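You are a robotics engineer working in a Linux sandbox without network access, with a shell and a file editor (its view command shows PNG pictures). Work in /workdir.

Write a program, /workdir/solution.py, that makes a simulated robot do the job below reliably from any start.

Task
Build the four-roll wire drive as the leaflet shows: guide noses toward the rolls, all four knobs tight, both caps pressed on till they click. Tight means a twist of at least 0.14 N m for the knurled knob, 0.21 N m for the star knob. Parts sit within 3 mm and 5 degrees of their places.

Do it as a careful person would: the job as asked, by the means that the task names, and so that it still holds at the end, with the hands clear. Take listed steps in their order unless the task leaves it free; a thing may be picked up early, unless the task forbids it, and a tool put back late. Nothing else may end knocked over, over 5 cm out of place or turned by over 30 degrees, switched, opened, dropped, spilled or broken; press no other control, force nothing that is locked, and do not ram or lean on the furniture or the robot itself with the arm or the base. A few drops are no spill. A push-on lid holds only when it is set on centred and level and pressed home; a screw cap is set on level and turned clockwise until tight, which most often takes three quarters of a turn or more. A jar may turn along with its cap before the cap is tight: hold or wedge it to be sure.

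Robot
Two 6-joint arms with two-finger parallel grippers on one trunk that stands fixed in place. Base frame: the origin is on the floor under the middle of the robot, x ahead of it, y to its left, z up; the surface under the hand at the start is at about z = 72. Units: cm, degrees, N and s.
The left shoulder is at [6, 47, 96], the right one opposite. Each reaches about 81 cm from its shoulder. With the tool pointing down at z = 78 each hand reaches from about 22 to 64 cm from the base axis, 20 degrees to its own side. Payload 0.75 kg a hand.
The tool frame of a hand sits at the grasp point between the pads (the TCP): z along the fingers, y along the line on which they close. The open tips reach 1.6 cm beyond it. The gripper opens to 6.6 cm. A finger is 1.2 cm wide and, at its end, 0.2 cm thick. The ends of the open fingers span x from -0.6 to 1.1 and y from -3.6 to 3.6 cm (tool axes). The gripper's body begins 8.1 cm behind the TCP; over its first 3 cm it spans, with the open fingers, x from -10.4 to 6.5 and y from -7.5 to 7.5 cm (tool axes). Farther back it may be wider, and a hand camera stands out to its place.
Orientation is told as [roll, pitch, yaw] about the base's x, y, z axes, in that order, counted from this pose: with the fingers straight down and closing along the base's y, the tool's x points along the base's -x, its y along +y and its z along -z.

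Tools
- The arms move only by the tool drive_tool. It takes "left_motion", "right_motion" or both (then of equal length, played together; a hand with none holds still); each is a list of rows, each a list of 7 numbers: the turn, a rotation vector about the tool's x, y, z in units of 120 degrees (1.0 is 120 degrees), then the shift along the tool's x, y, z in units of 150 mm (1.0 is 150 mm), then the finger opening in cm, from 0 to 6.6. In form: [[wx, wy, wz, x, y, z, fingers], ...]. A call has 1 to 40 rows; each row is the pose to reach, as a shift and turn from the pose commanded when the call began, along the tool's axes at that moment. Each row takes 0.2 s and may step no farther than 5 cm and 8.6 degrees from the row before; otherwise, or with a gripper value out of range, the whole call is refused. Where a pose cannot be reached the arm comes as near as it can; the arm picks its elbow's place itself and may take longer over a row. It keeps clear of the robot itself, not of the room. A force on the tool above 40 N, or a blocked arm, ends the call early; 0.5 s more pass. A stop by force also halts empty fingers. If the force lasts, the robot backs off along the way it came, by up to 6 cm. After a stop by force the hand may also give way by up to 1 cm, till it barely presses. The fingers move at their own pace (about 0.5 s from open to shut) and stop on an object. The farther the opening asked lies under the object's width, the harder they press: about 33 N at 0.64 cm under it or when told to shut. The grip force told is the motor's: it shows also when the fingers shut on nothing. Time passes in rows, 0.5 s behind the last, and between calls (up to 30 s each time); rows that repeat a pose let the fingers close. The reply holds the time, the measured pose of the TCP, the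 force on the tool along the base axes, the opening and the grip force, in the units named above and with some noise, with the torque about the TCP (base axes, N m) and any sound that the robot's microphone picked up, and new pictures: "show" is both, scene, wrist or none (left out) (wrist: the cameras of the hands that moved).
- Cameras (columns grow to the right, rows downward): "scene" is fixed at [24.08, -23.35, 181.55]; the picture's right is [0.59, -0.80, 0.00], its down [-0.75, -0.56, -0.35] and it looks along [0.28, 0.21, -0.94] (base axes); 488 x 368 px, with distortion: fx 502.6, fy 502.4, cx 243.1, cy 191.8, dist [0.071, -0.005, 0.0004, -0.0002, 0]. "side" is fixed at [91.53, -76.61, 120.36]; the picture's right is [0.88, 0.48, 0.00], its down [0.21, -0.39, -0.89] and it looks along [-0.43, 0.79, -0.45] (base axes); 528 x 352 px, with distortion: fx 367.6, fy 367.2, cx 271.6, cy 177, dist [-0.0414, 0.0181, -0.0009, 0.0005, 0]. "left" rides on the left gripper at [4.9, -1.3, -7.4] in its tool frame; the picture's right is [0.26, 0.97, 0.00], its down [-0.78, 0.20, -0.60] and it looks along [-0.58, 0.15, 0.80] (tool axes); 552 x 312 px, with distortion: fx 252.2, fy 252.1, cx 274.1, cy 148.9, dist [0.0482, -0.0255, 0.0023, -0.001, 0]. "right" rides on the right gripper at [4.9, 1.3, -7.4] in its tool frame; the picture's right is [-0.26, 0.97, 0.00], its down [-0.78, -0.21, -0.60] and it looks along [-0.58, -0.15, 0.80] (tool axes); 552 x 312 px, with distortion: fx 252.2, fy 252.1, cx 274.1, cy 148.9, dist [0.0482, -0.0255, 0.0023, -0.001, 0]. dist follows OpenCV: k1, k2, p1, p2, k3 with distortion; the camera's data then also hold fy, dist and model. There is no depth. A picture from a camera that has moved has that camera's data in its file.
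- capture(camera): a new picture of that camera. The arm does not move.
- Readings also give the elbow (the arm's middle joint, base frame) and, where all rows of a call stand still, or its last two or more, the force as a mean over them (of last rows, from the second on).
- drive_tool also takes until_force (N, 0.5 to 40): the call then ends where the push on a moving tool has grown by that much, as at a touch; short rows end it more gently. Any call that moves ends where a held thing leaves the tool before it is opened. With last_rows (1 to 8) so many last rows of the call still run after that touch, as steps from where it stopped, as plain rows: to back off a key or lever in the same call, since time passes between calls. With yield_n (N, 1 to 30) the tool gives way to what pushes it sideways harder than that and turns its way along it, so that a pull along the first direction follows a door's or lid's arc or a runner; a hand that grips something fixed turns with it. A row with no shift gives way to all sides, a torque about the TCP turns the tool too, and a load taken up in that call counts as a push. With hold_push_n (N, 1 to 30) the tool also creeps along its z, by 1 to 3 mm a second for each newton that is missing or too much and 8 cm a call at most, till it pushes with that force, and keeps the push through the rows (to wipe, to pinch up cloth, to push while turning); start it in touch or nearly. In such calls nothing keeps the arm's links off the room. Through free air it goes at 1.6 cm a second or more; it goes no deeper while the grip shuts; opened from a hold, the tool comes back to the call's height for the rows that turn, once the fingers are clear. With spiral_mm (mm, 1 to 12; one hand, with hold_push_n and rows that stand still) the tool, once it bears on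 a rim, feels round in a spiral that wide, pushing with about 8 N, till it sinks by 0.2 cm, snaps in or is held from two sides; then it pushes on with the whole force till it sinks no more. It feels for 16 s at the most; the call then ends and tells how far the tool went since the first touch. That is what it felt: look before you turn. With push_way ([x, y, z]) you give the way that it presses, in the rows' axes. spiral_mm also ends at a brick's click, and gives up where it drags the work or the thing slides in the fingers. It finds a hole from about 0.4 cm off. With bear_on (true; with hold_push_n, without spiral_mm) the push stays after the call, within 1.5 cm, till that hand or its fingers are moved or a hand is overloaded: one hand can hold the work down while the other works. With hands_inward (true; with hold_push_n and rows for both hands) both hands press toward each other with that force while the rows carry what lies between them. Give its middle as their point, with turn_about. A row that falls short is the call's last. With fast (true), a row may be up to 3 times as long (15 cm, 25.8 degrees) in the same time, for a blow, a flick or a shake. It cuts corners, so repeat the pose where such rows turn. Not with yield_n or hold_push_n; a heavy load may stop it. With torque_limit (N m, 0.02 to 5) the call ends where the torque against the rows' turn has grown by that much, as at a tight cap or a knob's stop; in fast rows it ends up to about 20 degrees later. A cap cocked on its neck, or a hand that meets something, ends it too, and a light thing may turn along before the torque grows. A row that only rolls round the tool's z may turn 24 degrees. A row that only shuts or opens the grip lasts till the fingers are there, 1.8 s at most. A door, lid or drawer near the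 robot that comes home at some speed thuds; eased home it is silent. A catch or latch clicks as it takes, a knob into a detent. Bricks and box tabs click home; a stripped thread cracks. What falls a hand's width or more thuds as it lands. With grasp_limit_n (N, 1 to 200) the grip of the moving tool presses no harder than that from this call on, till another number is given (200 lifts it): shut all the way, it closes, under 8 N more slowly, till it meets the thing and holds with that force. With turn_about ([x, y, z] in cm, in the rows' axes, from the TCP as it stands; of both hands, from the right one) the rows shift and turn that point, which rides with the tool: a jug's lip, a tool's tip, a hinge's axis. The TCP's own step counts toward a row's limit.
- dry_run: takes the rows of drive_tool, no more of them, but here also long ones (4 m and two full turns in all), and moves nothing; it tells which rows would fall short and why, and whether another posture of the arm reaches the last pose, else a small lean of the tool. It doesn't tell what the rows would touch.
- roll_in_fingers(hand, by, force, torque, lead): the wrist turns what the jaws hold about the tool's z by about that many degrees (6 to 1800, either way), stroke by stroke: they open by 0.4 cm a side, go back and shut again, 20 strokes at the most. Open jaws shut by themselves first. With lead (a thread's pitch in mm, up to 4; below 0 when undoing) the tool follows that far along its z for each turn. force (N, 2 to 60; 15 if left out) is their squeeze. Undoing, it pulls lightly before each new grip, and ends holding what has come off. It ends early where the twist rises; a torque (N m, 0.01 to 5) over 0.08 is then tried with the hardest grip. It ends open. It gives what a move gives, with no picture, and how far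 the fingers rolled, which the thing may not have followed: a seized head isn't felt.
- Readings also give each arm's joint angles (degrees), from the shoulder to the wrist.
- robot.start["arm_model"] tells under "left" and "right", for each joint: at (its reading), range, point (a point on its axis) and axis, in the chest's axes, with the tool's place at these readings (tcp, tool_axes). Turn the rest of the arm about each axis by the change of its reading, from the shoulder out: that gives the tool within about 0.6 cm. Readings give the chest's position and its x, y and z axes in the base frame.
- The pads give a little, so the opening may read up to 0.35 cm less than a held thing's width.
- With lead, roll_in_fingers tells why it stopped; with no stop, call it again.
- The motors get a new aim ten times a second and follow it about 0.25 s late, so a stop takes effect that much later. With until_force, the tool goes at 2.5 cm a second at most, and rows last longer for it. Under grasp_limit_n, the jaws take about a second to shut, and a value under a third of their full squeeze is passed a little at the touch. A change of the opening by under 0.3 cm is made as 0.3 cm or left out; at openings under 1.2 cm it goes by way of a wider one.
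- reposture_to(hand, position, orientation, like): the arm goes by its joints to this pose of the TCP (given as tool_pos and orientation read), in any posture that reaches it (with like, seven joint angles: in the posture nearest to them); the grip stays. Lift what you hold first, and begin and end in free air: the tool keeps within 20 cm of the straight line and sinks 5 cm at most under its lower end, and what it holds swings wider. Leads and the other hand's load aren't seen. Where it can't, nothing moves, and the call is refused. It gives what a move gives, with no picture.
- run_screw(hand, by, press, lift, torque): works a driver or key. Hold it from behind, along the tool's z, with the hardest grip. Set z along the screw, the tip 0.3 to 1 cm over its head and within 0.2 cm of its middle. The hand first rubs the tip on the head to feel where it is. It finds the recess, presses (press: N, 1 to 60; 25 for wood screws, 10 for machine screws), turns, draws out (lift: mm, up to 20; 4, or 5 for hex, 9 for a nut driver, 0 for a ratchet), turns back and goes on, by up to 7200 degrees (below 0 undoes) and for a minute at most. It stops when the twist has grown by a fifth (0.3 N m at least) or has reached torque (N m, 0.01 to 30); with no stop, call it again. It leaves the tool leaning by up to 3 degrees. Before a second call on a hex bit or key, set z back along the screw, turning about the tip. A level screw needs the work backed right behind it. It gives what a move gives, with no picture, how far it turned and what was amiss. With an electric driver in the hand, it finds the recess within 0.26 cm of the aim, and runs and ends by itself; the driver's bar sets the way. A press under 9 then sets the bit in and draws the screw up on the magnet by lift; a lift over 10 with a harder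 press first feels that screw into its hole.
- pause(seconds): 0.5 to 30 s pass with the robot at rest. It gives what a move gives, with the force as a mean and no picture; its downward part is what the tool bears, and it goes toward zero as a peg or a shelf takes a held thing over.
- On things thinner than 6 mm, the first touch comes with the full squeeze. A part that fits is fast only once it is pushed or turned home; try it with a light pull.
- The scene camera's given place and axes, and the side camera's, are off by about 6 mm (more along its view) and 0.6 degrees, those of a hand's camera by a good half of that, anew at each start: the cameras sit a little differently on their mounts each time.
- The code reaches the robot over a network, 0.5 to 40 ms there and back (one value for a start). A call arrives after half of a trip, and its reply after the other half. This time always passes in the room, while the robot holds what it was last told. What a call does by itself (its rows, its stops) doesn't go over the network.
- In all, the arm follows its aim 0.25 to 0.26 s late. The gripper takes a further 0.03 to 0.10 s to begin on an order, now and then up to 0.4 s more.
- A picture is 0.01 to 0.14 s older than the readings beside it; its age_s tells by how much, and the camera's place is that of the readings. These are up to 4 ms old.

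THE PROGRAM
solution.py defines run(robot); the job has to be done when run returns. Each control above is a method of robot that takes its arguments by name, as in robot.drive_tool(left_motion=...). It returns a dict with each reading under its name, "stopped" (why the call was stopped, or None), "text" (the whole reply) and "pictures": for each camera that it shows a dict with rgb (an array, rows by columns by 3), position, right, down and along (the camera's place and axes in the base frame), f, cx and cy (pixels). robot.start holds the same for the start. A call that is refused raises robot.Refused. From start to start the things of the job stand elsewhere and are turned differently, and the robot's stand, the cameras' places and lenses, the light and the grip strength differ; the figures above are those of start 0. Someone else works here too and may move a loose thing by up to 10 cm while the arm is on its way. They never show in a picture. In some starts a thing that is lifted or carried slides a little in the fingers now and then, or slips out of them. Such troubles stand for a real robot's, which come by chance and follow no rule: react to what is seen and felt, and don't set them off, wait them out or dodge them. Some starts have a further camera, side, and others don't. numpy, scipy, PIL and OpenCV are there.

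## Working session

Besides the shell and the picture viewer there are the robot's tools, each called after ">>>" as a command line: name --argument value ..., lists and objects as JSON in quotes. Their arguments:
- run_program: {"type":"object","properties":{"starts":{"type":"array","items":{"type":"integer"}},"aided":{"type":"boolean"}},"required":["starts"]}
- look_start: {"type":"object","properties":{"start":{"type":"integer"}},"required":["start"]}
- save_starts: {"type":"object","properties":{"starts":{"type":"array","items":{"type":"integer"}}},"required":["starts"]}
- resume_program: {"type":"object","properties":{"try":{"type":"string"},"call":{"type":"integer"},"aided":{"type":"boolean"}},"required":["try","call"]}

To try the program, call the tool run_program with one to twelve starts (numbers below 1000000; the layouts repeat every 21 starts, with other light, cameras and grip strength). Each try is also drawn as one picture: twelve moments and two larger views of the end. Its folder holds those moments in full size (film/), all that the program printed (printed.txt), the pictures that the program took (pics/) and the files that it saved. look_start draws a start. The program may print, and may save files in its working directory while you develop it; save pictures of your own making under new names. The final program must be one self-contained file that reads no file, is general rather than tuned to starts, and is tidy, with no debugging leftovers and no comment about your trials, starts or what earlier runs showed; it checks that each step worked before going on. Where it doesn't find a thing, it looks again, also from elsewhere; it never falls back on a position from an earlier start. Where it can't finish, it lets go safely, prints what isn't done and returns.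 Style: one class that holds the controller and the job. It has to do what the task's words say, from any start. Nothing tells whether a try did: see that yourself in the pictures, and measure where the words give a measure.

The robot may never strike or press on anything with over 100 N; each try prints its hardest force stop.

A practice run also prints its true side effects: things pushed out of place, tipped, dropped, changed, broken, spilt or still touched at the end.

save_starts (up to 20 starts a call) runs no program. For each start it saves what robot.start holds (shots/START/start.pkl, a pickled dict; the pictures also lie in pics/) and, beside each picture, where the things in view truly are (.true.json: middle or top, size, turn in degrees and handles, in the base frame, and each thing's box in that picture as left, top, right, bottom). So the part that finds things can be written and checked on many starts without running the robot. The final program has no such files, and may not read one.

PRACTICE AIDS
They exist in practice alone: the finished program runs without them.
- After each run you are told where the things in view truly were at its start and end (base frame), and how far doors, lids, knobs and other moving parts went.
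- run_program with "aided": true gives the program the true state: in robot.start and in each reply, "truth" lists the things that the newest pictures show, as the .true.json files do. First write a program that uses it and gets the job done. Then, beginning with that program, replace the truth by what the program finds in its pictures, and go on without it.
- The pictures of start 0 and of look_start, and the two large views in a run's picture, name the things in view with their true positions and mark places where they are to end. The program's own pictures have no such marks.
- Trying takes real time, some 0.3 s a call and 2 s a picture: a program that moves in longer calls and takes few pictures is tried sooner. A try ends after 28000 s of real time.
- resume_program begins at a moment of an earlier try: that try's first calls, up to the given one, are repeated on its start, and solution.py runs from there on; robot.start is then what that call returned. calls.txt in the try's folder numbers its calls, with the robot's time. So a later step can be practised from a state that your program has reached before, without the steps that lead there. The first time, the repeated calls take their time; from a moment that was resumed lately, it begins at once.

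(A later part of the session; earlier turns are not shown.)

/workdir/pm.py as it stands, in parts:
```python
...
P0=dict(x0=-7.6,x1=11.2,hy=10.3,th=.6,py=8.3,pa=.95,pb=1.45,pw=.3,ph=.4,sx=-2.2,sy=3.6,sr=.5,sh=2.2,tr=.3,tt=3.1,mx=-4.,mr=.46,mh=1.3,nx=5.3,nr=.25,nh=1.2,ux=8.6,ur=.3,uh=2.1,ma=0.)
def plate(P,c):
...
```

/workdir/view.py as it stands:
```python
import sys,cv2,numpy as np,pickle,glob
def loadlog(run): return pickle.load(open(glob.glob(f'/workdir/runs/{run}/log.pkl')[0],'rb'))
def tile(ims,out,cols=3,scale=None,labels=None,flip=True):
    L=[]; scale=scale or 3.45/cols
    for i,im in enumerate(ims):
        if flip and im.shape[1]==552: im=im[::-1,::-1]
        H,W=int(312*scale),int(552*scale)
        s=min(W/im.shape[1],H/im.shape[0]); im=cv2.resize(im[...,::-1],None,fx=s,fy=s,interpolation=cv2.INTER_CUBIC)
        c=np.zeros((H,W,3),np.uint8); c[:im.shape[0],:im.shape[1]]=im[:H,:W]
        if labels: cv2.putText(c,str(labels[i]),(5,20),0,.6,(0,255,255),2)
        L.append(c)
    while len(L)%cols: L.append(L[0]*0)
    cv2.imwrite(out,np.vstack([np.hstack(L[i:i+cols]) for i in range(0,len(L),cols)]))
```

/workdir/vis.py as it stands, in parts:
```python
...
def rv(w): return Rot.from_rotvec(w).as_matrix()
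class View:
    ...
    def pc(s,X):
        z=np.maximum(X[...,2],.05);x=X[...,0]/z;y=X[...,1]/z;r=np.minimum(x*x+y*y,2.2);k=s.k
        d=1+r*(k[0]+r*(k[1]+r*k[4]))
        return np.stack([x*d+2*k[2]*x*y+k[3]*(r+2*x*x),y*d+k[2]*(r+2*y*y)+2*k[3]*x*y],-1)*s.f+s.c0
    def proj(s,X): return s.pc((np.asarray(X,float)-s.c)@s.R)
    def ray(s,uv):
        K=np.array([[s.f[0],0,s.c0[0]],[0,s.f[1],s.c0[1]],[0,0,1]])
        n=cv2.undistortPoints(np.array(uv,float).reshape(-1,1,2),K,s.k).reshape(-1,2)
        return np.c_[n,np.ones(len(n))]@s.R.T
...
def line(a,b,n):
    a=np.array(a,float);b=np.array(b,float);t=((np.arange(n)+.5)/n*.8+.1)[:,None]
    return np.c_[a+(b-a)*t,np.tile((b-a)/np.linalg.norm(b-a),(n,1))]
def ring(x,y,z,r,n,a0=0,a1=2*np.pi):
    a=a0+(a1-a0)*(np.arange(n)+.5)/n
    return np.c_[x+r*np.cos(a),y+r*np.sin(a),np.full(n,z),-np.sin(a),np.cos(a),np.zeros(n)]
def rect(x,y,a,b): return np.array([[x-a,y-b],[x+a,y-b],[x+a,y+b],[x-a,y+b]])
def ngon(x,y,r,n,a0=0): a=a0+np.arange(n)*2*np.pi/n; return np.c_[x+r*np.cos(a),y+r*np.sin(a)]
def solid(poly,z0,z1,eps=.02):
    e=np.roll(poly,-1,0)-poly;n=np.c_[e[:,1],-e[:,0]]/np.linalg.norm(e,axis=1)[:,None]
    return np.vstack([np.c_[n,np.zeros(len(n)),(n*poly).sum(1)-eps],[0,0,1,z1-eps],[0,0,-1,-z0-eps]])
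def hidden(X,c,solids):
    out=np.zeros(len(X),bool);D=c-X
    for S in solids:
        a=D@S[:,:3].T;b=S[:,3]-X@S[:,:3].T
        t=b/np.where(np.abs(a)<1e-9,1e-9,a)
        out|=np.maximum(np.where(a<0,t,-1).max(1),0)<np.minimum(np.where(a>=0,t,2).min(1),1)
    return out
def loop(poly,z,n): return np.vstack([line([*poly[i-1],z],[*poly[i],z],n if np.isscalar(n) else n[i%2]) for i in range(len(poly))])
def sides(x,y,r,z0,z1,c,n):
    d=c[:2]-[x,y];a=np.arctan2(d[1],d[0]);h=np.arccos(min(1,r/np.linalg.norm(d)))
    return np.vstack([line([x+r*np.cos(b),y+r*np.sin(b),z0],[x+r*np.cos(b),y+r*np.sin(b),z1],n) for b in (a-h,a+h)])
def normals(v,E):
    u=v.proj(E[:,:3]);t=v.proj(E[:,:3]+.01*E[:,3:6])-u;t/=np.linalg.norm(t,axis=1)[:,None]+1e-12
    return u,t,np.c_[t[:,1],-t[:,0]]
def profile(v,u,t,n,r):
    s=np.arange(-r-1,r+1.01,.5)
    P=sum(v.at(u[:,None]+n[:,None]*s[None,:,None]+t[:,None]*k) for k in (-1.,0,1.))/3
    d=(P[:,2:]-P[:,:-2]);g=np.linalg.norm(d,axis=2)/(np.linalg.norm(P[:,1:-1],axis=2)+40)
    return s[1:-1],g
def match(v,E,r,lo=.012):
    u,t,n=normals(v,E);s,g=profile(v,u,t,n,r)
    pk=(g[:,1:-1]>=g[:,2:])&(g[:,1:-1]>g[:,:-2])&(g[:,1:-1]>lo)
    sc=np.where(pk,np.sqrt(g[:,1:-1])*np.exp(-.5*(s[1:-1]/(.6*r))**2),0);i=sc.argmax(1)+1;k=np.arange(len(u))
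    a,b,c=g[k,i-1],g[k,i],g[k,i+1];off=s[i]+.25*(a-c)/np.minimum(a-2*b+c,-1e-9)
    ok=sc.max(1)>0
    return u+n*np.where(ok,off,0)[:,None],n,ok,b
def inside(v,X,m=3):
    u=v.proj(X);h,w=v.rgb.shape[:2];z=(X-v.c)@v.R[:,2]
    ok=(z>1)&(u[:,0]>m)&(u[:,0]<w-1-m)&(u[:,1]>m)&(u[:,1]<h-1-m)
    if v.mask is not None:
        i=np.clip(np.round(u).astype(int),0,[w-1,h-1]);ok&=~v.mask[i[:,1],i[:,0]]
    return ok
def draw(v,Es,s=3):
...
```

View /workdir/tmp/a.png

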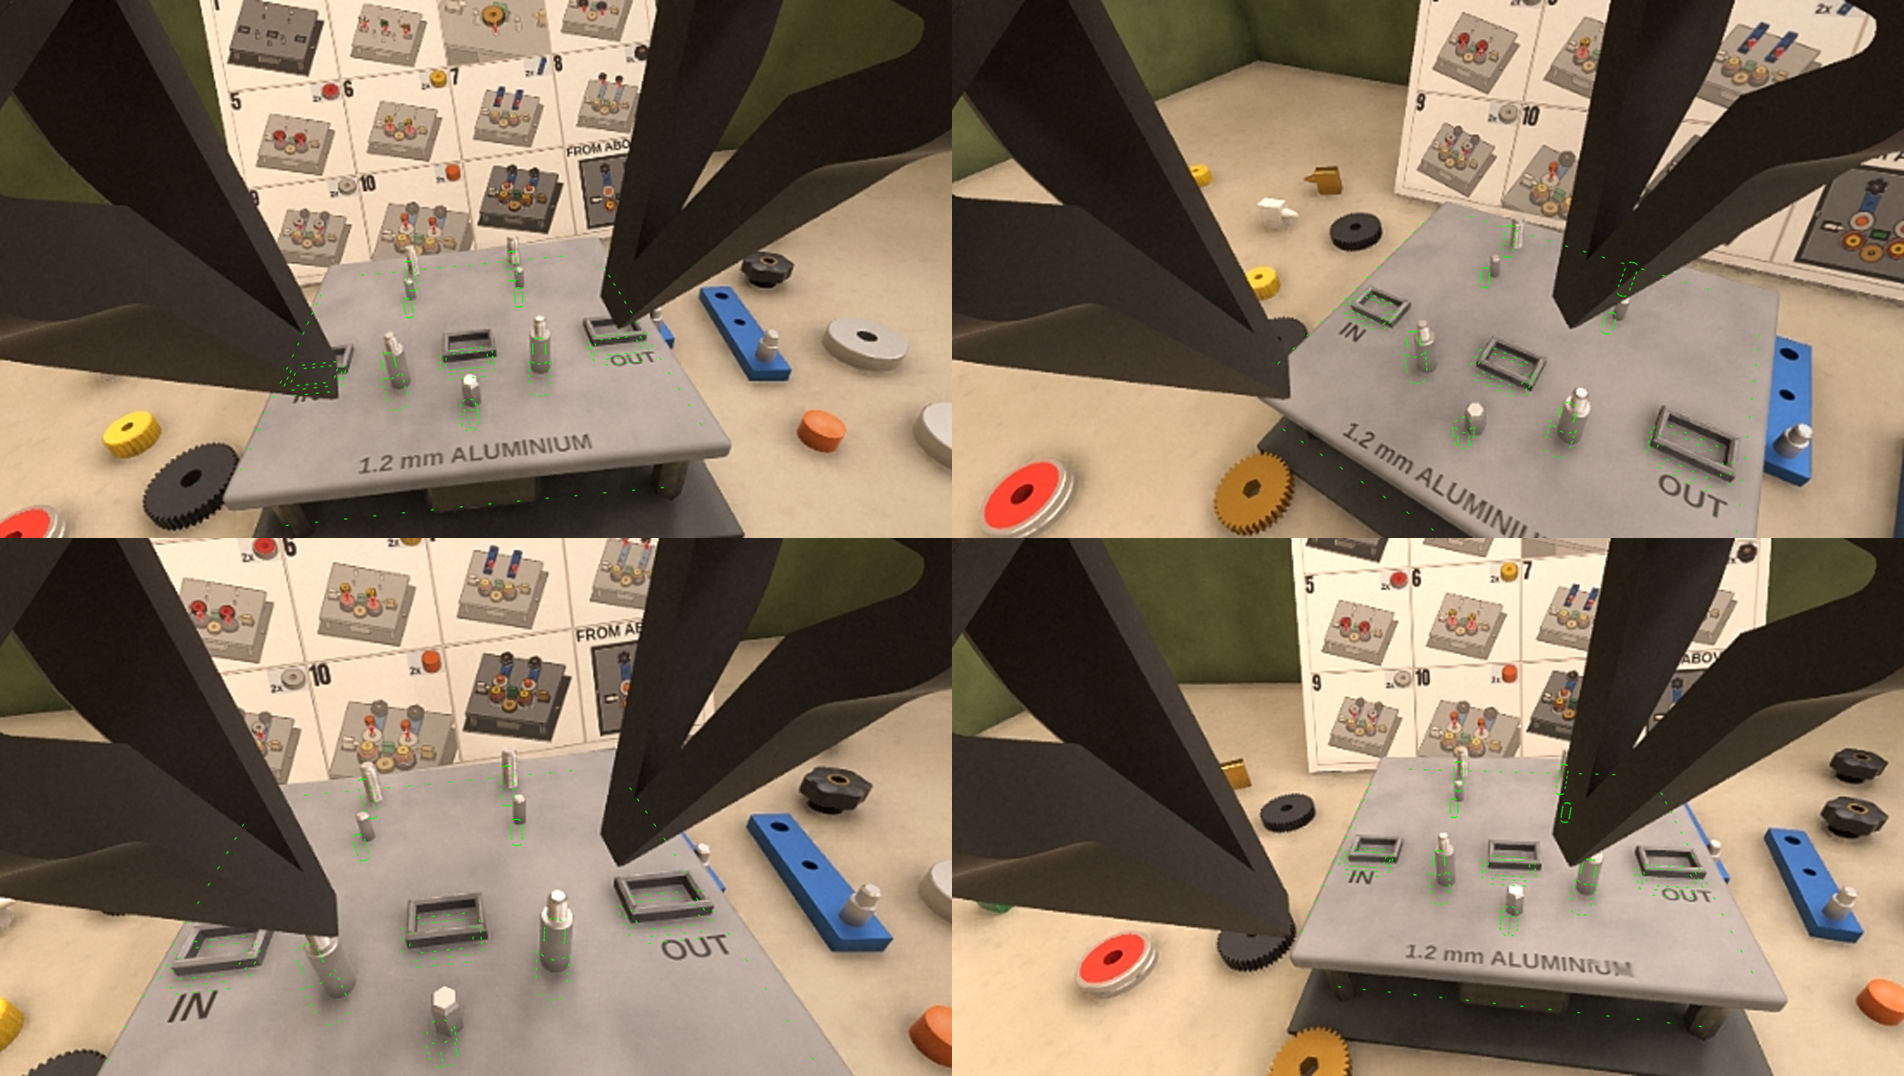

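```bash
cd /workdir; cat >> vis.py <<'E'
def coarse(v,E,r,step=1):
    """image shift that puts most model edges on picture edges"""
    u,t,n=normals(v,E)
    im=cv2.GaussianBlur(v.img,(0,0),.8);den=np.linalg.norm(im,axis=2)+40
    gx=cv2.Sobel(im,cv2.CV_32F,1,0)/8/den[...,None];gy=cv2.Sobel(im,cv2.CV_32F,0,1)/8/den[...,None]
    a,b,c=(gx*gx).sum(2),(gx*gy).sum(2),(gy*gy).sum(2)
    m=np.sqrt(a+c)+1e-6;w=m/(m+.02)/(m*m)
    A=np.pad(np.stack([(a-c)*w,2*b*w],-1)*(1 if v.mask is None else ~v.mask[...,None]),((r,r),(r,r),(0,0)))
    sc=np.zeros((2*r+1,2*r+1))
    for (x,y),(nx,ny) in zip(np.round(u).astype(int),n):
        sc+=A[y:y+2*r+1,x:x+2*r+1]@np.array([nx*nx-ny*ny,2*nx*ny],np.float32)
    j,i=np.unravel_index(sc.argmax(),sc.shape)
    return np.array([i-r,j-r]),sc.max()/len(u)
def turn_by_shift(v,u0,d):
    a,b=v.ray([u0+d,u0]);a/=np.linalg.norm(a);b/=np.linalg.norm(b)
    v.R=rv(np.cross(a,b))@v.R
def posejac(v,X,n):
    J=[];u=v.proj(X);Y=(X-v.c)@v.R
    for k in np.eye(3): J.append(((v.pc(Y-1e-4*k)-u)*n).sum(1)/1e-4)
    for k in np.eye(3): J.append(((v.pc(Y-1e-5*np.cross(k,Y))-u)*n).sum(1)/1e-5)
    return np.array(J).T
def nudge(v,d): v.c=v.c+v.R@d[:3];v.R=v.R@rv(d[3:])
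E
cat > t2.py <<'E'
from pm import *
from view import *
import copy
np.set_printoptions(precision=3,suppress=True,linewidth=200)
V=[]
for run,O in (('005_start12',[53.9,-4.1,76.9]),('005_start0',[54.0,-4.1,76.9])):
  L=loadlog(run)
  for h in ('right','left'):
    I=[i for i in range(1,len(L)) if h in L[i][2]['pictures']]
    mx=np.percentile([L[i][2]['pictures'][h]['rgb'].mean(2) for i in I[:36]],90,axis=0)
    M=cv2.dilate((mx<85).astype(np.uint8),np.ones((9,9)))>0
    for i in I:
        v=View(L[i][2]['pictures'][h]);v.c=v.c-O;v.mask=M;v.id=(run,h,i);v.O=np.array(O);V.append(v)
P=dict(P0)
def sel(v,P):
    E,S,tag=plate(P,v.c);return E,inside(v,E[:,:3])&~hidden(E[:,:3],v.c,S),tag
def fit(v,P,rs):
    for r in rs:
        E,ok,tag=sel(v,P);E=E[ok];q,n,g,_=match(v,E,r)
        for _ in range(3):
            e=((q-v.proj(E[:,:3]))*n).sum(1);w=g/(1+(e/(.25*r))**2);J=posejac(v,E[:,:3],n)
            nudge(v,np.linalg.solve(J.T@(J*w[:,None])+np.diag([30,30,30,3e3,3e3,3e3]),J.T@(w*e)))
    return (g&(np.abs(e)<.8)).mean(),len(e)
def init(v,P):
    best=None;c,R=v.c.copy(),v.R.copy()
    for dz in (-.8,0,.8):
      for ro in (-.04,0,.04):
        v.c=c+R[:,2]*dz;v.R=R@rv([0,0,ro])
        E,ok,tag=sel(v,P)
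        if ok.sum()<60: v.c,v.R=c,R;return 0,0
        d,s=coarse(v,E[ok],30)
        if best is None or s>best[0]: turn_by_shift(v,v.proj(E[ok,:3]).mean(0),d);best=(s,v.c,v.R)
    v.c,v.R=best[1:];return fit(v,P,(6,4,3,3))
names=[k for k in P if k!='sy']
def ba(W,P,r):
    H=np.eye(len(names))*10;b=np.zeros(len(names))
    for v in W:
        E,ok,tag=sel(v,P);q,n,g,_=match(v,E[ok],r);u=v.proj(E[ok,:3]);e=((q-u)*n).sum(1);w=g/(1+(e/(.25*r))**2)
        A=np.array([((v.proj(plate({**P,k:P[k]+1e-4},v.c)[0][ok,:3])-u)*n).sum(1)/1e-4 for k in names]).T;J=posejac(v,E[ok,:3],n)
        Q=np.diag(w)-(J*w[:,None])@np.linalg.solve(J.T@(J*w[:,None]),(J*w[:,None]).T)
        H+=A.T@Q@A;b+=A.T@Q@e
    for k,d in zip(names,np.linalg.solve(H,b)): P[k]+=d
W=[v for v in V if v.id[1]=='right' and v.id[2]<38 and v.id[0][-1]=='2']
sc=[init(v,P) for v in W];print(np.round([s[0] for s in sc],2))
for r in (5,4,3,3,2,2):
    ba([v for v,s in zip(W,sc) if s[0]>=np.median([s[0] for s in sc])*.8],P,r);sc=[fit(v,P,(r,r)) for v in W];print(np.round([s[0] for s in sc],2))
print({k:round(float(x),3) for k,x in P.items()})
sc=[init(v,P) for v in V]
for r in (3,2,2):
    ba([v for v,s in zip(V,sc) if s[0]>.55 and not 38<v.id[2]<116],P,r);sc=[fit(v,P,(r,r)) if s[1] else s for v,s in zip(V,sc)]
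print(np.round([s[0] for s in sc],2))
print({k:round(float(x),3) for k,x in P.items()})
pickle.dump((P,[(v.id,v.c+v.O,v.R,s) for v,s in zip(V,sc)]),open('tmp/ba.pkl','wb'))
ims=[]
for i in (4,13):
    v=W[i-2];E,ok,tag=sel(v,P);ims.append(draw(v,[(E[ok],(0,255,0))],4)[::-1,::-1][400:1248,500:2000])
cv2.imwrite('tmp/a.png',np.vstack(ims)[...,::-1])
E
time python3 t2.py
```

```text
[0.54 0.52 0.6  0.55 0.44 0.66 0.58 0.64 0.64 0.47 0.58 0.61 0.65 0.57 0.59 0.64 0.61 0.63 0.55 0.56 0.58 0.56 0.51 0.64 0.54 0.56 0.65 0.64 0.65 0.64 0.55 0.65 0.75 0.69 0.56 0.63]
[0.52 0.57 0.61 0.5  0.52 0.66 0.66 0.6  0.63 0.59 0.59 0.51 0.71 0.59 0.65 0.66 0.69 0.61 0.51 0.59 0.61 0.56 0.53 0.68 0.54 0.5  0.62 0.7  0.68 0.58 0.64 0.69 0.68 0.71 0.48 0.6 ]
[0.58 0.66 0.64 0.54 0.67 0.75 0.75 0.68 0.7  0.72 0.64 0.55 0.77 0.71 0.76 0.7  0.71 0.69 0.59 0.59 0.73 0.6  0.6  0.79 0.55 0.6  0.72 0.74 0.73 0.63 0.71 0.76 0.73 0.77 0.51 0.64]
[0.62 0.73 0.72 0.66 0.78 0.8  0.78 0.77 0.73 0.77 0.69 0.59 0.81 0.73 0.8  0.75 0.76 0.77 0.71 0.62 0.8  0.69 0.63 0.84 0.58 0.77 0.75 0.72 0.78 0.7  0.82 0.81 0.74 0.82 0.54 0.66]
[0.63 0.72 0.75 0.77 0.8  0.79 0.79 0.81 0.72 0.76 0.67 0.55 0.84 0.76 0.76 0.77 0.72 0.81 0.76 0.8  0.81 0.71 0.65 0.81 0.57 0.8  0.77 0.79 0.81 0.74 0.85 0.81 0.77 0.86 0.67 0.71]
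[0.64 0.72 0.8  0.82 0.82 0.82 0.86 0.85 0.73 0.78 0.67 0.6  0.87 0.81 0.77 0.79 0.77 0.86 0.79 0.84 0.87 0.74 0.65 0.84 0.6  0.83 0.8  0.84 0.82 0.82 0.87 0.83 0.79 0.9  0.8  0.71]
[0.62 0.68 0.81 0.83 0.84 0.83 0.86 0.89 0.75 0.82 0.67 0.73 0.86 0.83 0.81 0.8  0.75 0.88 0.78 0.85 0.87 0.74 0.66 0.85 0.63 0.83 0.81 0.85 0.84 0.83 0.85 0.83 0.81 0.88 0.82 0.78]
{'x0': -7.4, 'x1': 11.36, 'hy': 10.4, 'th': 0.902, 'py': 8.192, 'pa': 0.85, 'pb': 1.391, 'pw': 0.112, 'ph': 0.378, 'sx': -1.999, 'sy': 3.6, 'sr': 0.483, 'sh': 2.239, 'tr': 0.263, 'tt': 2.886, 'mx': -3.721, 'mr': 0.465, 'mh': 1.214, 'nx': 5.622, 'nr': 0.283, 'nh': 1.02, 'ux': 8.929, 'ur': 0.271, 'uh': 2.144, 'ma': 0.007}
[0.63 0.83 0.8  0.78 0.86 0.81 0.85 0.89 0.85 0.81 0.83 0.83 0.85 0.86 0.85 0.85 0.82 0.86 0.82 0.91 0.87 0.85 0.64 0.91 0.79 0.82 0.86 0.88 0.89 0.85 0.84 0.85 0.79 0.89 0.83 0.89 0.82 0.84 0.83
 0.81 0.83 0.82 0.81 0.82 0.83 0.81 0.81 0.81 0.85 0.83 0.84 0.83 0.83 0.76 0.83 0.81 0.83 0.82 0.81 0.71 0.82 0.82 0.84 0.82 0.79 0.81 0.8  0.78 0.78 0.79 0.82 0.81 0.82 0.82 0.85 0.84 0.84 0.82
 0.81 0.84 0.85 0.85 0.82 0.8  0.83 0.82 0.83 0.83 0.84 0.81 0.83 0.83 0.83 0.83 0.82 0.82 0.82 0.83 0.82 0.84 0.84 0.82 0.8  0.8  0.82 0.82 0.85 0.83 0.84 0.73 0.78 0.8  0.72 0.91 0.84 0.63 0.91
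 0.78 0.87 0.84 0.77 0.77 0.72 0.86 0.85 0.86 0.86 0.87 0.81 0.83 0.88 0.85 0.87 0.85 0.67 0.85 0.79 0.88 0.69 0.84 0.82 0.86 0.71 0.87 0.48 0.56 0.47 0.43 0.54 0.38 0.56 0.67 0.55 0.5  0.44 0.52
 0.37 0.59 0.47 0.55 0.56 0.78 0.44 0.53 0.44 0.45 0.46 0.53 0.41 0.39 0.66 0.41 0.83 0.56 0.56 0.52 0.57 0.6  0.46 0.67 0.47 0.45 0.47 0.53 0.48 0.55 0.53 0.48 0.48 0.48 0.46 0.5  0.49 0.52 0.47
 0.46 0.56 0.43 0.44 0.42 0.48 0.52 0.46 0.48 0.51 0.43 0.48 0.45 0.42 0.45 0.43 0.41 0.48 0.44 0.41 0.42 0.44 0.41 0.5  0.36 0.49 0.49 0.52 0.49 0.49 0.46 0.4  0.49 0.44 0.62 0.52 0.59 0.65 0.53
 0.62 0.58 0.61 0.58 0.56 0.47 0.48 0.45 0.47 0.48 0.46 0.48 0.48 0.49 0.48 0.47 0.47 0.4  0.59 0.62 0.76 0.77 0.57 0.83 0.87 0.71 0.7  0.77 0.82 0.87 0.76 0.8  0.76 0.64 0.73 0.79 0.8  0.84 0.66
 0.83 0.81 0.83 0.75 0.79 0.85 0.85 0.84 0.89 0.82 0.85 0.81 0.83 0.68 0.75]
{'x0': -7.336, 'x1': 11.379, 'hy': 10.388, 'th': 0.957, 'py': 8.155, 'pa': 0.799, 'pb': 1.364, 'pw': 0.027, 'ph': 0.389, 'sx': -1.959, 'sy': 3.6, 'sr': 0.48, 'sh': 2.24, 'tr': 0.27, 'tt': 2.882, 'mx': -3.68, 'mr': 0.46, 'mh': 1.217, 'nx': 5.657, 'nr': 0.27, 'nh': 1.042, 'ux': 8.955, 'ur': 0.284, 'uh': 2.128, 'ma': -0.005}
real	2m13.055s
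user	2m32.724s
sys	0m6.055s
```

View /workdir/tmp/a.png

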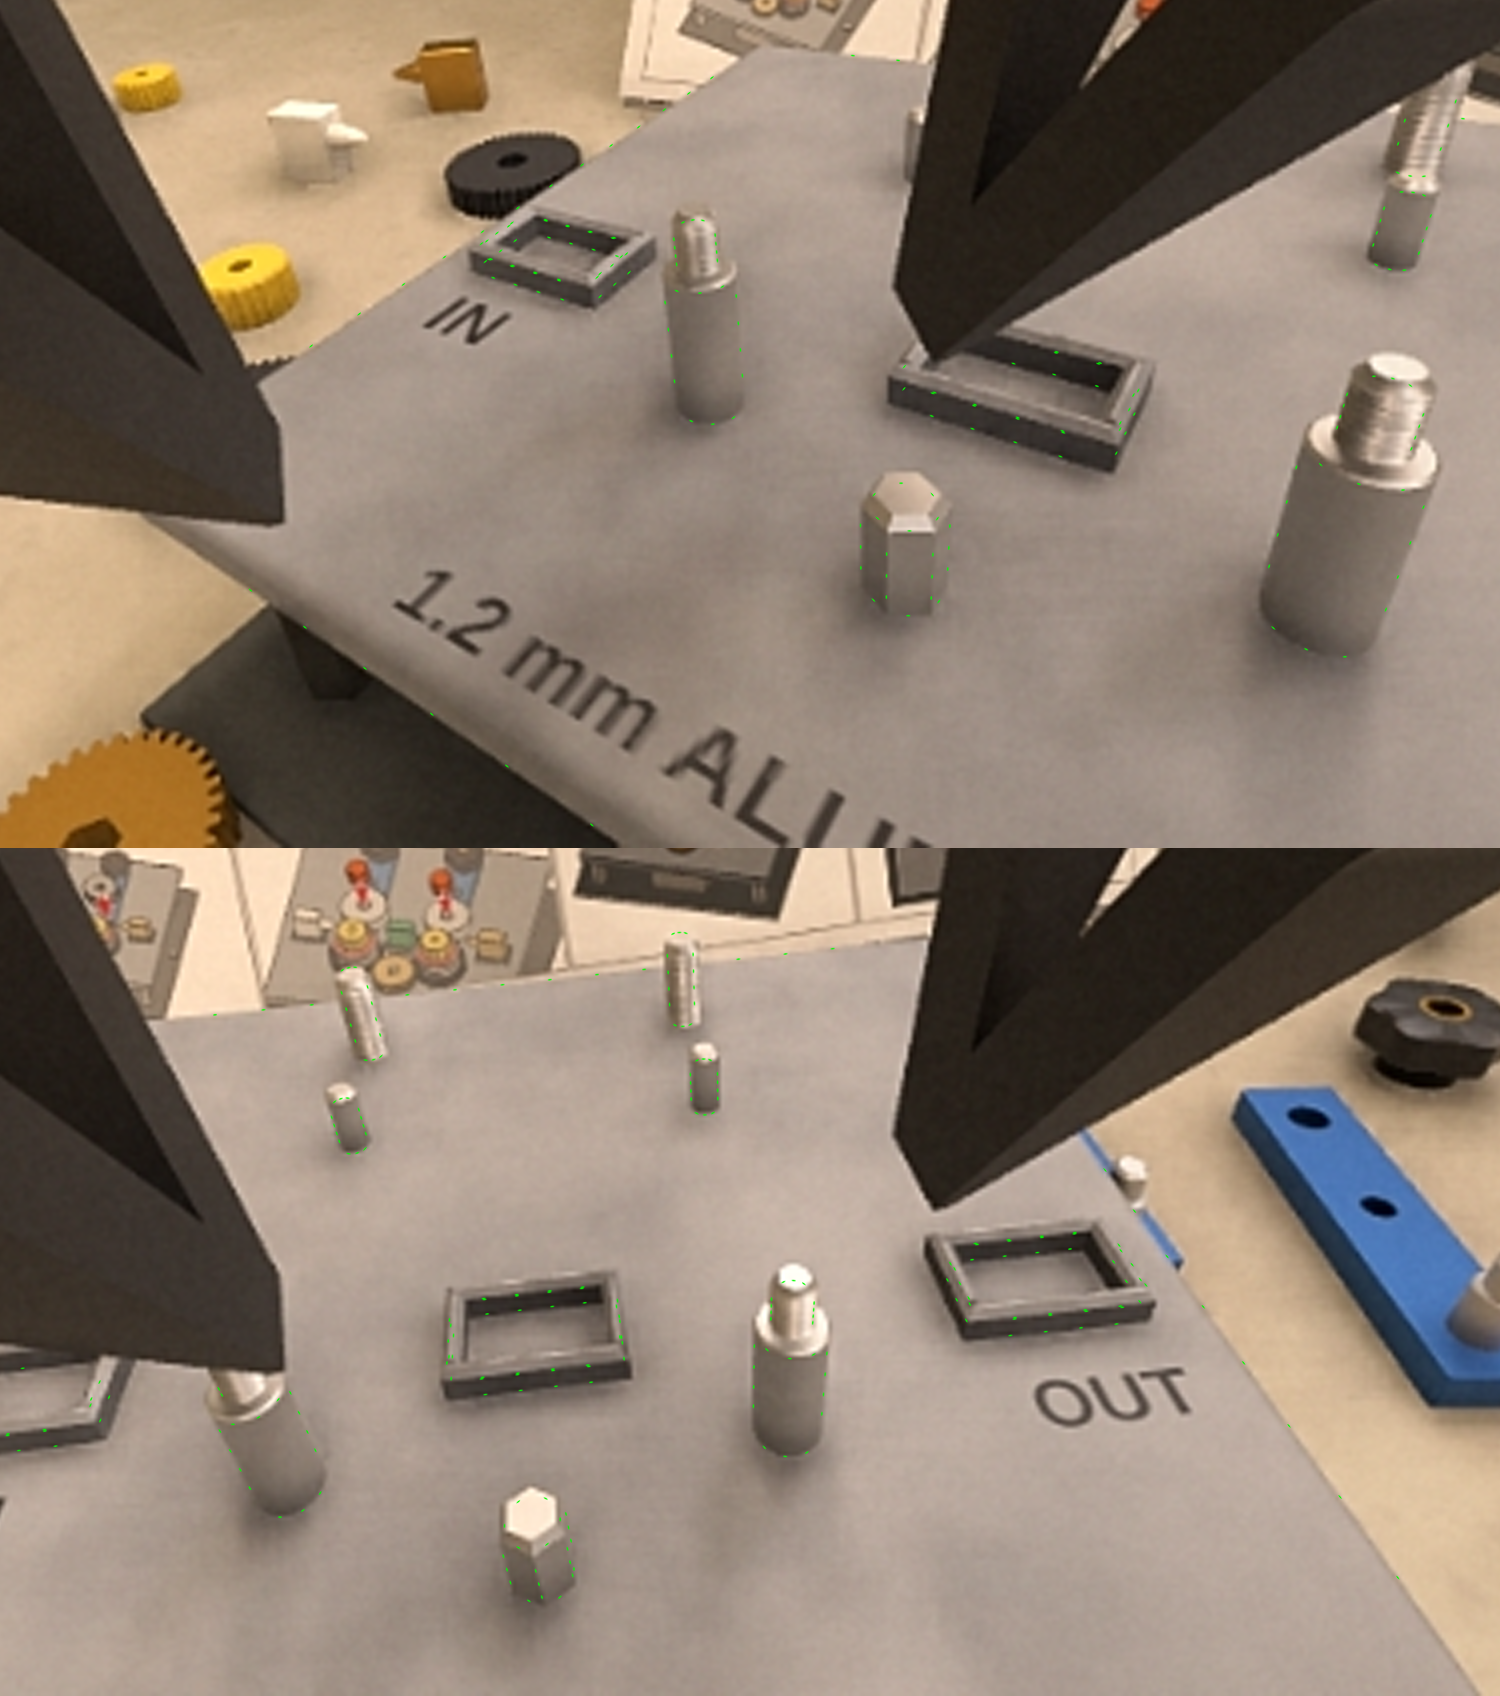

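```bash
cd /workdir; python3 - <<'E'
s=open('vis.py').read()
s=s.replace("""    return s[1:-1],g
""","""    return s[1:-1],g,d.sum(2)
""").replace("s,g=profile(v,u,t,n,r)","s,g,d=profile(v,u,t,n,r)").replace("&(g[:,1:-1]>lo)\n","""&(g[:,1:-1]>lo)
    if E.shape[1]>6:
        pol=np.sign(((v.proj(E[:,:3]+.01*E[:,6:9])-u)*n).sum(1))*(np.abs(E[:,6:9]).sum(1)>0)
        pk&=d[:,1:-1]*pol[:,None]<=0
""")
open('vis.py','w').write(s)
E
cat > pm.py <<'E'
from vis import *
P0=dict(x0=-7.4,x1=11.3,hy=10.4,th=.9,py=8.2,pa=.93,pb=1.43,pw=.3,pf=.3,ph=.36,pi=.36,pt=.38,sx=-2.,sy=3.6,sr=.485,sh=2.24,tr=.28,tt=3.,mx=-3.72,mr=.46,mh=1.3,nx=5.6,nr=.27,nh=1.05,ux=8.9,ur=.29,uh=2.1,ma=0.,zf=0.,zb=-.05)
def plate(P,c):
    g=type('g',(),P);E=[];S=[];tag=[]
    def add(e,t,d=(0,0,0)): E.append(np.c_[e,np.tile(d,(len(e),1))]); tag.extend([t]*len(e))
    o=rect((g.x0+g.x1)/2,0,(g.x1-g.x0)/2,g.hy)
    S.append(solid(o,-g.th,g.zb))
    for i,(ax,sg) in enumerate([(0,-1),(1,-1),(0,1),(1,1)]):
        a,b=o[i-1],o[i]; fr=(c[ax]-a[ax])*sg>0; z=-g.th if fr else g.zb
        add(line([*a,z],[*b,z],14),'rim')
    for y in (-g.py,0,g.py):
        A=rect(0,y,g.pa,g.pb);B=rect(0,y,g.pa-g.pw,g.pb-g.pw);C=rect(0,y,g.pa-g.pf,g.pb-g.pf)
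        for i,(ax,sg) in enumerate([(0,-1),(1,-1),(0,1),(1,1)]):
            n=4-i%2
            k=(c[ax]-A[i][ax])*sg/np.linalg.norm(c-[0,y,0]); f=100*(k<.25)
            add(line([*A[i-1],g.zf-f],[*A[i],g.zf-f],n),'pocket',(0,0,1))
            add(line([*A[i-1],g.ph-f],[*A[i],g.ph-f],n),'pocket',(0,0,-1))
            f=100*(k>-.25)
            add(line([*B[i-1],g.pi-f],[*B[i],g.pi-f],n),'pocket',(0,0,-1))
            add(line([*C[i-1],g.zf-f],[*C[i],g.zf-f],n),'pocket',(0,0,1))
        for sg in (-1,1):
            S.append(solid(rect(sg*(g.pa-g.pw/2),y,g.pw/2,g.pb),0,g.ph,.04));S.append(solid(rect(0,y+sg*(g.pb-g.pw/2),g.pa,g.pw/2),0,g.ph,.04))
    for y in (-g.sy,g.sy):
        for x,r,z0,z1,t in ((g.sx,g.sr,0,g.sh,'shaft'),(g.sx,g.tr,g.sh,g.tt,'tip'),(g.nx,g.nr,0,g.nh,'pin'),(g.ux,g.ur,0,g.uh,'stud')):
            S.append(solid(ngon(x,y,r,16),z0,z1));add(sides(x,y,r,z0,z1,c,4),t)
            a=np.arctan2(c[1]-y,c[0]-x)
            if z0==0: add(ring(x,y,0,r,3,a-1,a+1),t,(0,0,t!='stud'))
            add(ring(x,y,z1,r-.07,3,a+np.pi-.9,a+np.pi+.9) if t!='shaft' else ring(x,y,z1-.05,r,3,a-1,a+1),t,(0,0,{'shaft':-1,'stud':0}.get(t,1)))
    H=ngon(g.mx,0,g.mr,6,g.ma);S.append(solid(H,0,g.mh-.05))
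    add(loop(H,0,1),'hex');add(loop(ngon(g.mx,0,g.mr-.09,6,g.ma),g.mh,1),'hex')
    for p in H: add(line([*p,0],[*p,g.mh-.1],3),'hex')
    return np.vstack(E),S,np.array(tag)
E
sed -i 's/mx<85/mx<np.percentile(mx,80)*.45/; s/if k!=.sy.\]/if k not in ("sy","pt","zf")]/; s/d,s=coarse(v,E\[ok\],30)/d,s=coarse(v,E[ok],40)/; s/return E,inside(v,E\[:,:3\])/return E,(E[:,2]>-50)\&inside(v,E[:,:3])/' t2.py; time python3 t2.py | cut -c1-600
```

```text
[0.81 0.81 0.61 0.76 0.85 0.73 0.79 0.84 0.8  0.79 0.83 0.7  0.82 0.82 0.76 0.84 0.82 0.83 0.8  0.83 0.86 0.79 0.7  0.82 0.61 0.72 0.88 0.73 0.86 0.77 0.83 0.75 0.84 0.86 0.75 0.87]
[0.87 0.82 0.88 0.85 0.92 0.81 0.85 0.86 0.91 0.87 0.89 0.79 0.82 0.85 0.85 0.87 0.78 0.88 0.82 0.87 0.84 0.9  0.89 0.89 0.75 0.71 0.85 0.84 0.89 0.85 0.86 0.85 0.87 0.88 0.89 0.88]
[0.91 0.86 0.89 0.89 0.93 0.88 0.88 0.88 0.9  0.87 0.92 0.85 0.88 0.89 0.89 0.9  0.92 0.93 0.86 0.99 0.88 0.92 0.91 0.93 0.82 0.71 0.85 0.88 0.92 0.86 0.89 0.88 0.88 0.9  0.9  0.92]
[0.91 0.87 0.9  0.91 0.94 0.9  0.89 0.91 0.92 0.9  0.92 0.86 0.9  0.9  0.91 0.94 0.96 0.93 0.87 0.99 0.9  0.92 0.92 0.95 0.86 0.75 0.89 0.9  0.93 0.87 0.91 0.9  0.89 0.92 0.9  0.92]
[0.9  0.87 0.9  0.9  0.93 0.9  0.88 0.92 0.93 0.9  0.93 0.87 0.9  0.91 0.91 0.93 0.96 0.93 0.87 0.97 0.89 0.92 0.91 0.95 0.87 0.78 0.91 0.9  0.92 0.87 0.91 0.89 0.91 0.91 0.9  0.91]
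[0.92 0.89 0.92 0.9  0.94 0.92 0.91 0.95 0.94 0.92 0.95 0.89 0.9  0.93 0.9  0.93 0.94 0.94 0.87 0.96 0.9  0.93 0.92 0.97 0.88 0.77 0.92 0.9  0.93 0.89 0.91 0.88 0.92 0.92 0.91 0.94]
[0.92 0.9  0.92 0.9  0.94 0.92 0.91 0.96 0.93 0.93 0.95 0.89 0.91 0.93 0.9  0.93 0.95 0.94 0.88 0.96 0.9  0.94 0.92 0.96 0.87 0.78 0.91 0.9  0.93 0.89 0.9  0.89 0.92 0.92 0.9  0.94]
{'x0': -7.479, 'x1': 11.51, 'hy': 10.463, 'th': 0.863, 'py': 7.999, 'pa': 0.923, 'pb': 1.421, 'pw': 0.284, 'pf': 0.275, 'ph': 0.436, 'pi': 0.434, 'pt': 0.38, 'sx': -2.043, 'sy': 3.6, 'sr': 0.487, 'sh': 2.218, 'tr': 0.271, 'tt': 3.15, 'mx': -3.77, 'mr': 0.463, 'mh': 1.389, 'nx': 5.61, 'nr': 0.292, 'nh': 1.329, 'ux': 8.921, 'ur': 0.277, 'uh': 2.121, 'ma': 0.008, 'zf': 0.0, 'zb': -0.117}
[0.91 0.88 0.92 0.88 0.93 0.91 0.93 0.96 0.94 0.91 0.95 0.91 0.86 0.93 0.91 0.92 0.92 0.96 0.89 0.93 0.89 0.95 0.87 0.92 0.87 0.82 0.92 0.88 0.92 0.89 0.9  0.86 0.91 0.93 0.9  0.91 0.91 0.92 0.92
 0.92 0.9  0.91 0.92 0.91 0.9  0.91 0.91 0.93 0.93 0.93 0.94 0.92 0.92 0.92 0.93 0.92 0.93 0.92 0.91 0.94 0.92 0.92 0.93 0.93 0.94 0.91 0.91 0.92 0.91 0.91 0.91 0.92 0.91 0.91 0.91 0.92 0.92 0.9
 0.89 0.92 0.91 0.94 0.92 0.9  0.92 0.89 0.92 0.91 0.91 0.9  0.91 0.92 0.94 0.92 0.93 0.92 0.92 0.91 0.92 0.93 0.91 0.91 0.88 0.9  0.9  0.9  0.92 0.93 0.87 0.68 0.88 0.91 0.84 0.97 0.9  0.9  0.95
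 0.85 0.91 0.93 0.89 0.87 0.88 0.93 0.9  0.94 0.93 0.94 0.9  0.88 0.95 0.95 0.93 0.96 0.93 0.95 0.87 0.93 0.93 0.92 0.92 0.94 0.96 0.92 0.32 0.84 0.4  0.42 0.48 0.9  0.63 0.91 0.86 0.87 0.68 0.48
 0.42 0.91 0.35 0.44 0.5  0.47 0.44 0.42 0.86 0.84 0.33 0.44 0.38 0.41 0.81 0.52 0.89 0.88 0.49 0.77 0.88 0.86 0.89 0.86 0.44 0.41 0.51 0.43 0.49 0.43 0.39 0.42 0.46 0.47 0.4  0.54 0.5  0.44 0.59
 0.51 0.46 0.46 0.59 0.48 0.5  0.36 0.31 0.43 0.4  0.41 0.44 0.4  0.4  0.38 0.41 0.38 0.4  0.39 0.3  0.32 0.33 0.3  0.49 0.53 0.56 0.86 0.86 0.61 0.5  0.55 0.31 0.61 0.46 0.46 0.37 0.6  0.45 0.46
 0.38 0.55 0.6  0.58 0.44 0.4  0.43 0.43 0.41 0.44 0.42 0.43 0.4  0.39 0.35 0.56 0.38 0.67 0.61 0.92 0.86 0.85 0.46 0.92 0.92 0.9  0.89 0.85 0.91 0.94 0.85 0.92 0.85 0.57 0.88 0.92 0.89 0.9  0.88
 0.87 0.88 0.91 0.89 0.87 0.91 0.93 0.88 0.91 0.92 0.9  0.91 0.91 0.92 0.93]
{'x0': -7.453, 'x1': 11.471, 'hy': 10.458, 'th': 0.919, 'py': 8.0, 'pa': 0.917, 'pb': 1.416, 'pw': 0.276, 'pf': 0.264, 'ph': 0.421, 'pi': 0.418, 'pt': 0.38, 'sx': -2.034, 'sy': 3.6, 'sr': 0.485, 'sh': 2.213, 'tr': 0.279, 'tt': 3.148, 'mx': -3.763, 'mr': 0.459, 'mh': 1.386, 'nx': 5.61, 'nr': 0.283, 'nh': 1.371, 'ux': 8.914, 'ur': 0.294, 'uh': 2.105, 'ma': -0.004, 'zf': 0.0, 'zb': -0.116}
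real	3m27.244s
user	3m38.106s
sys	0m8.214s
```

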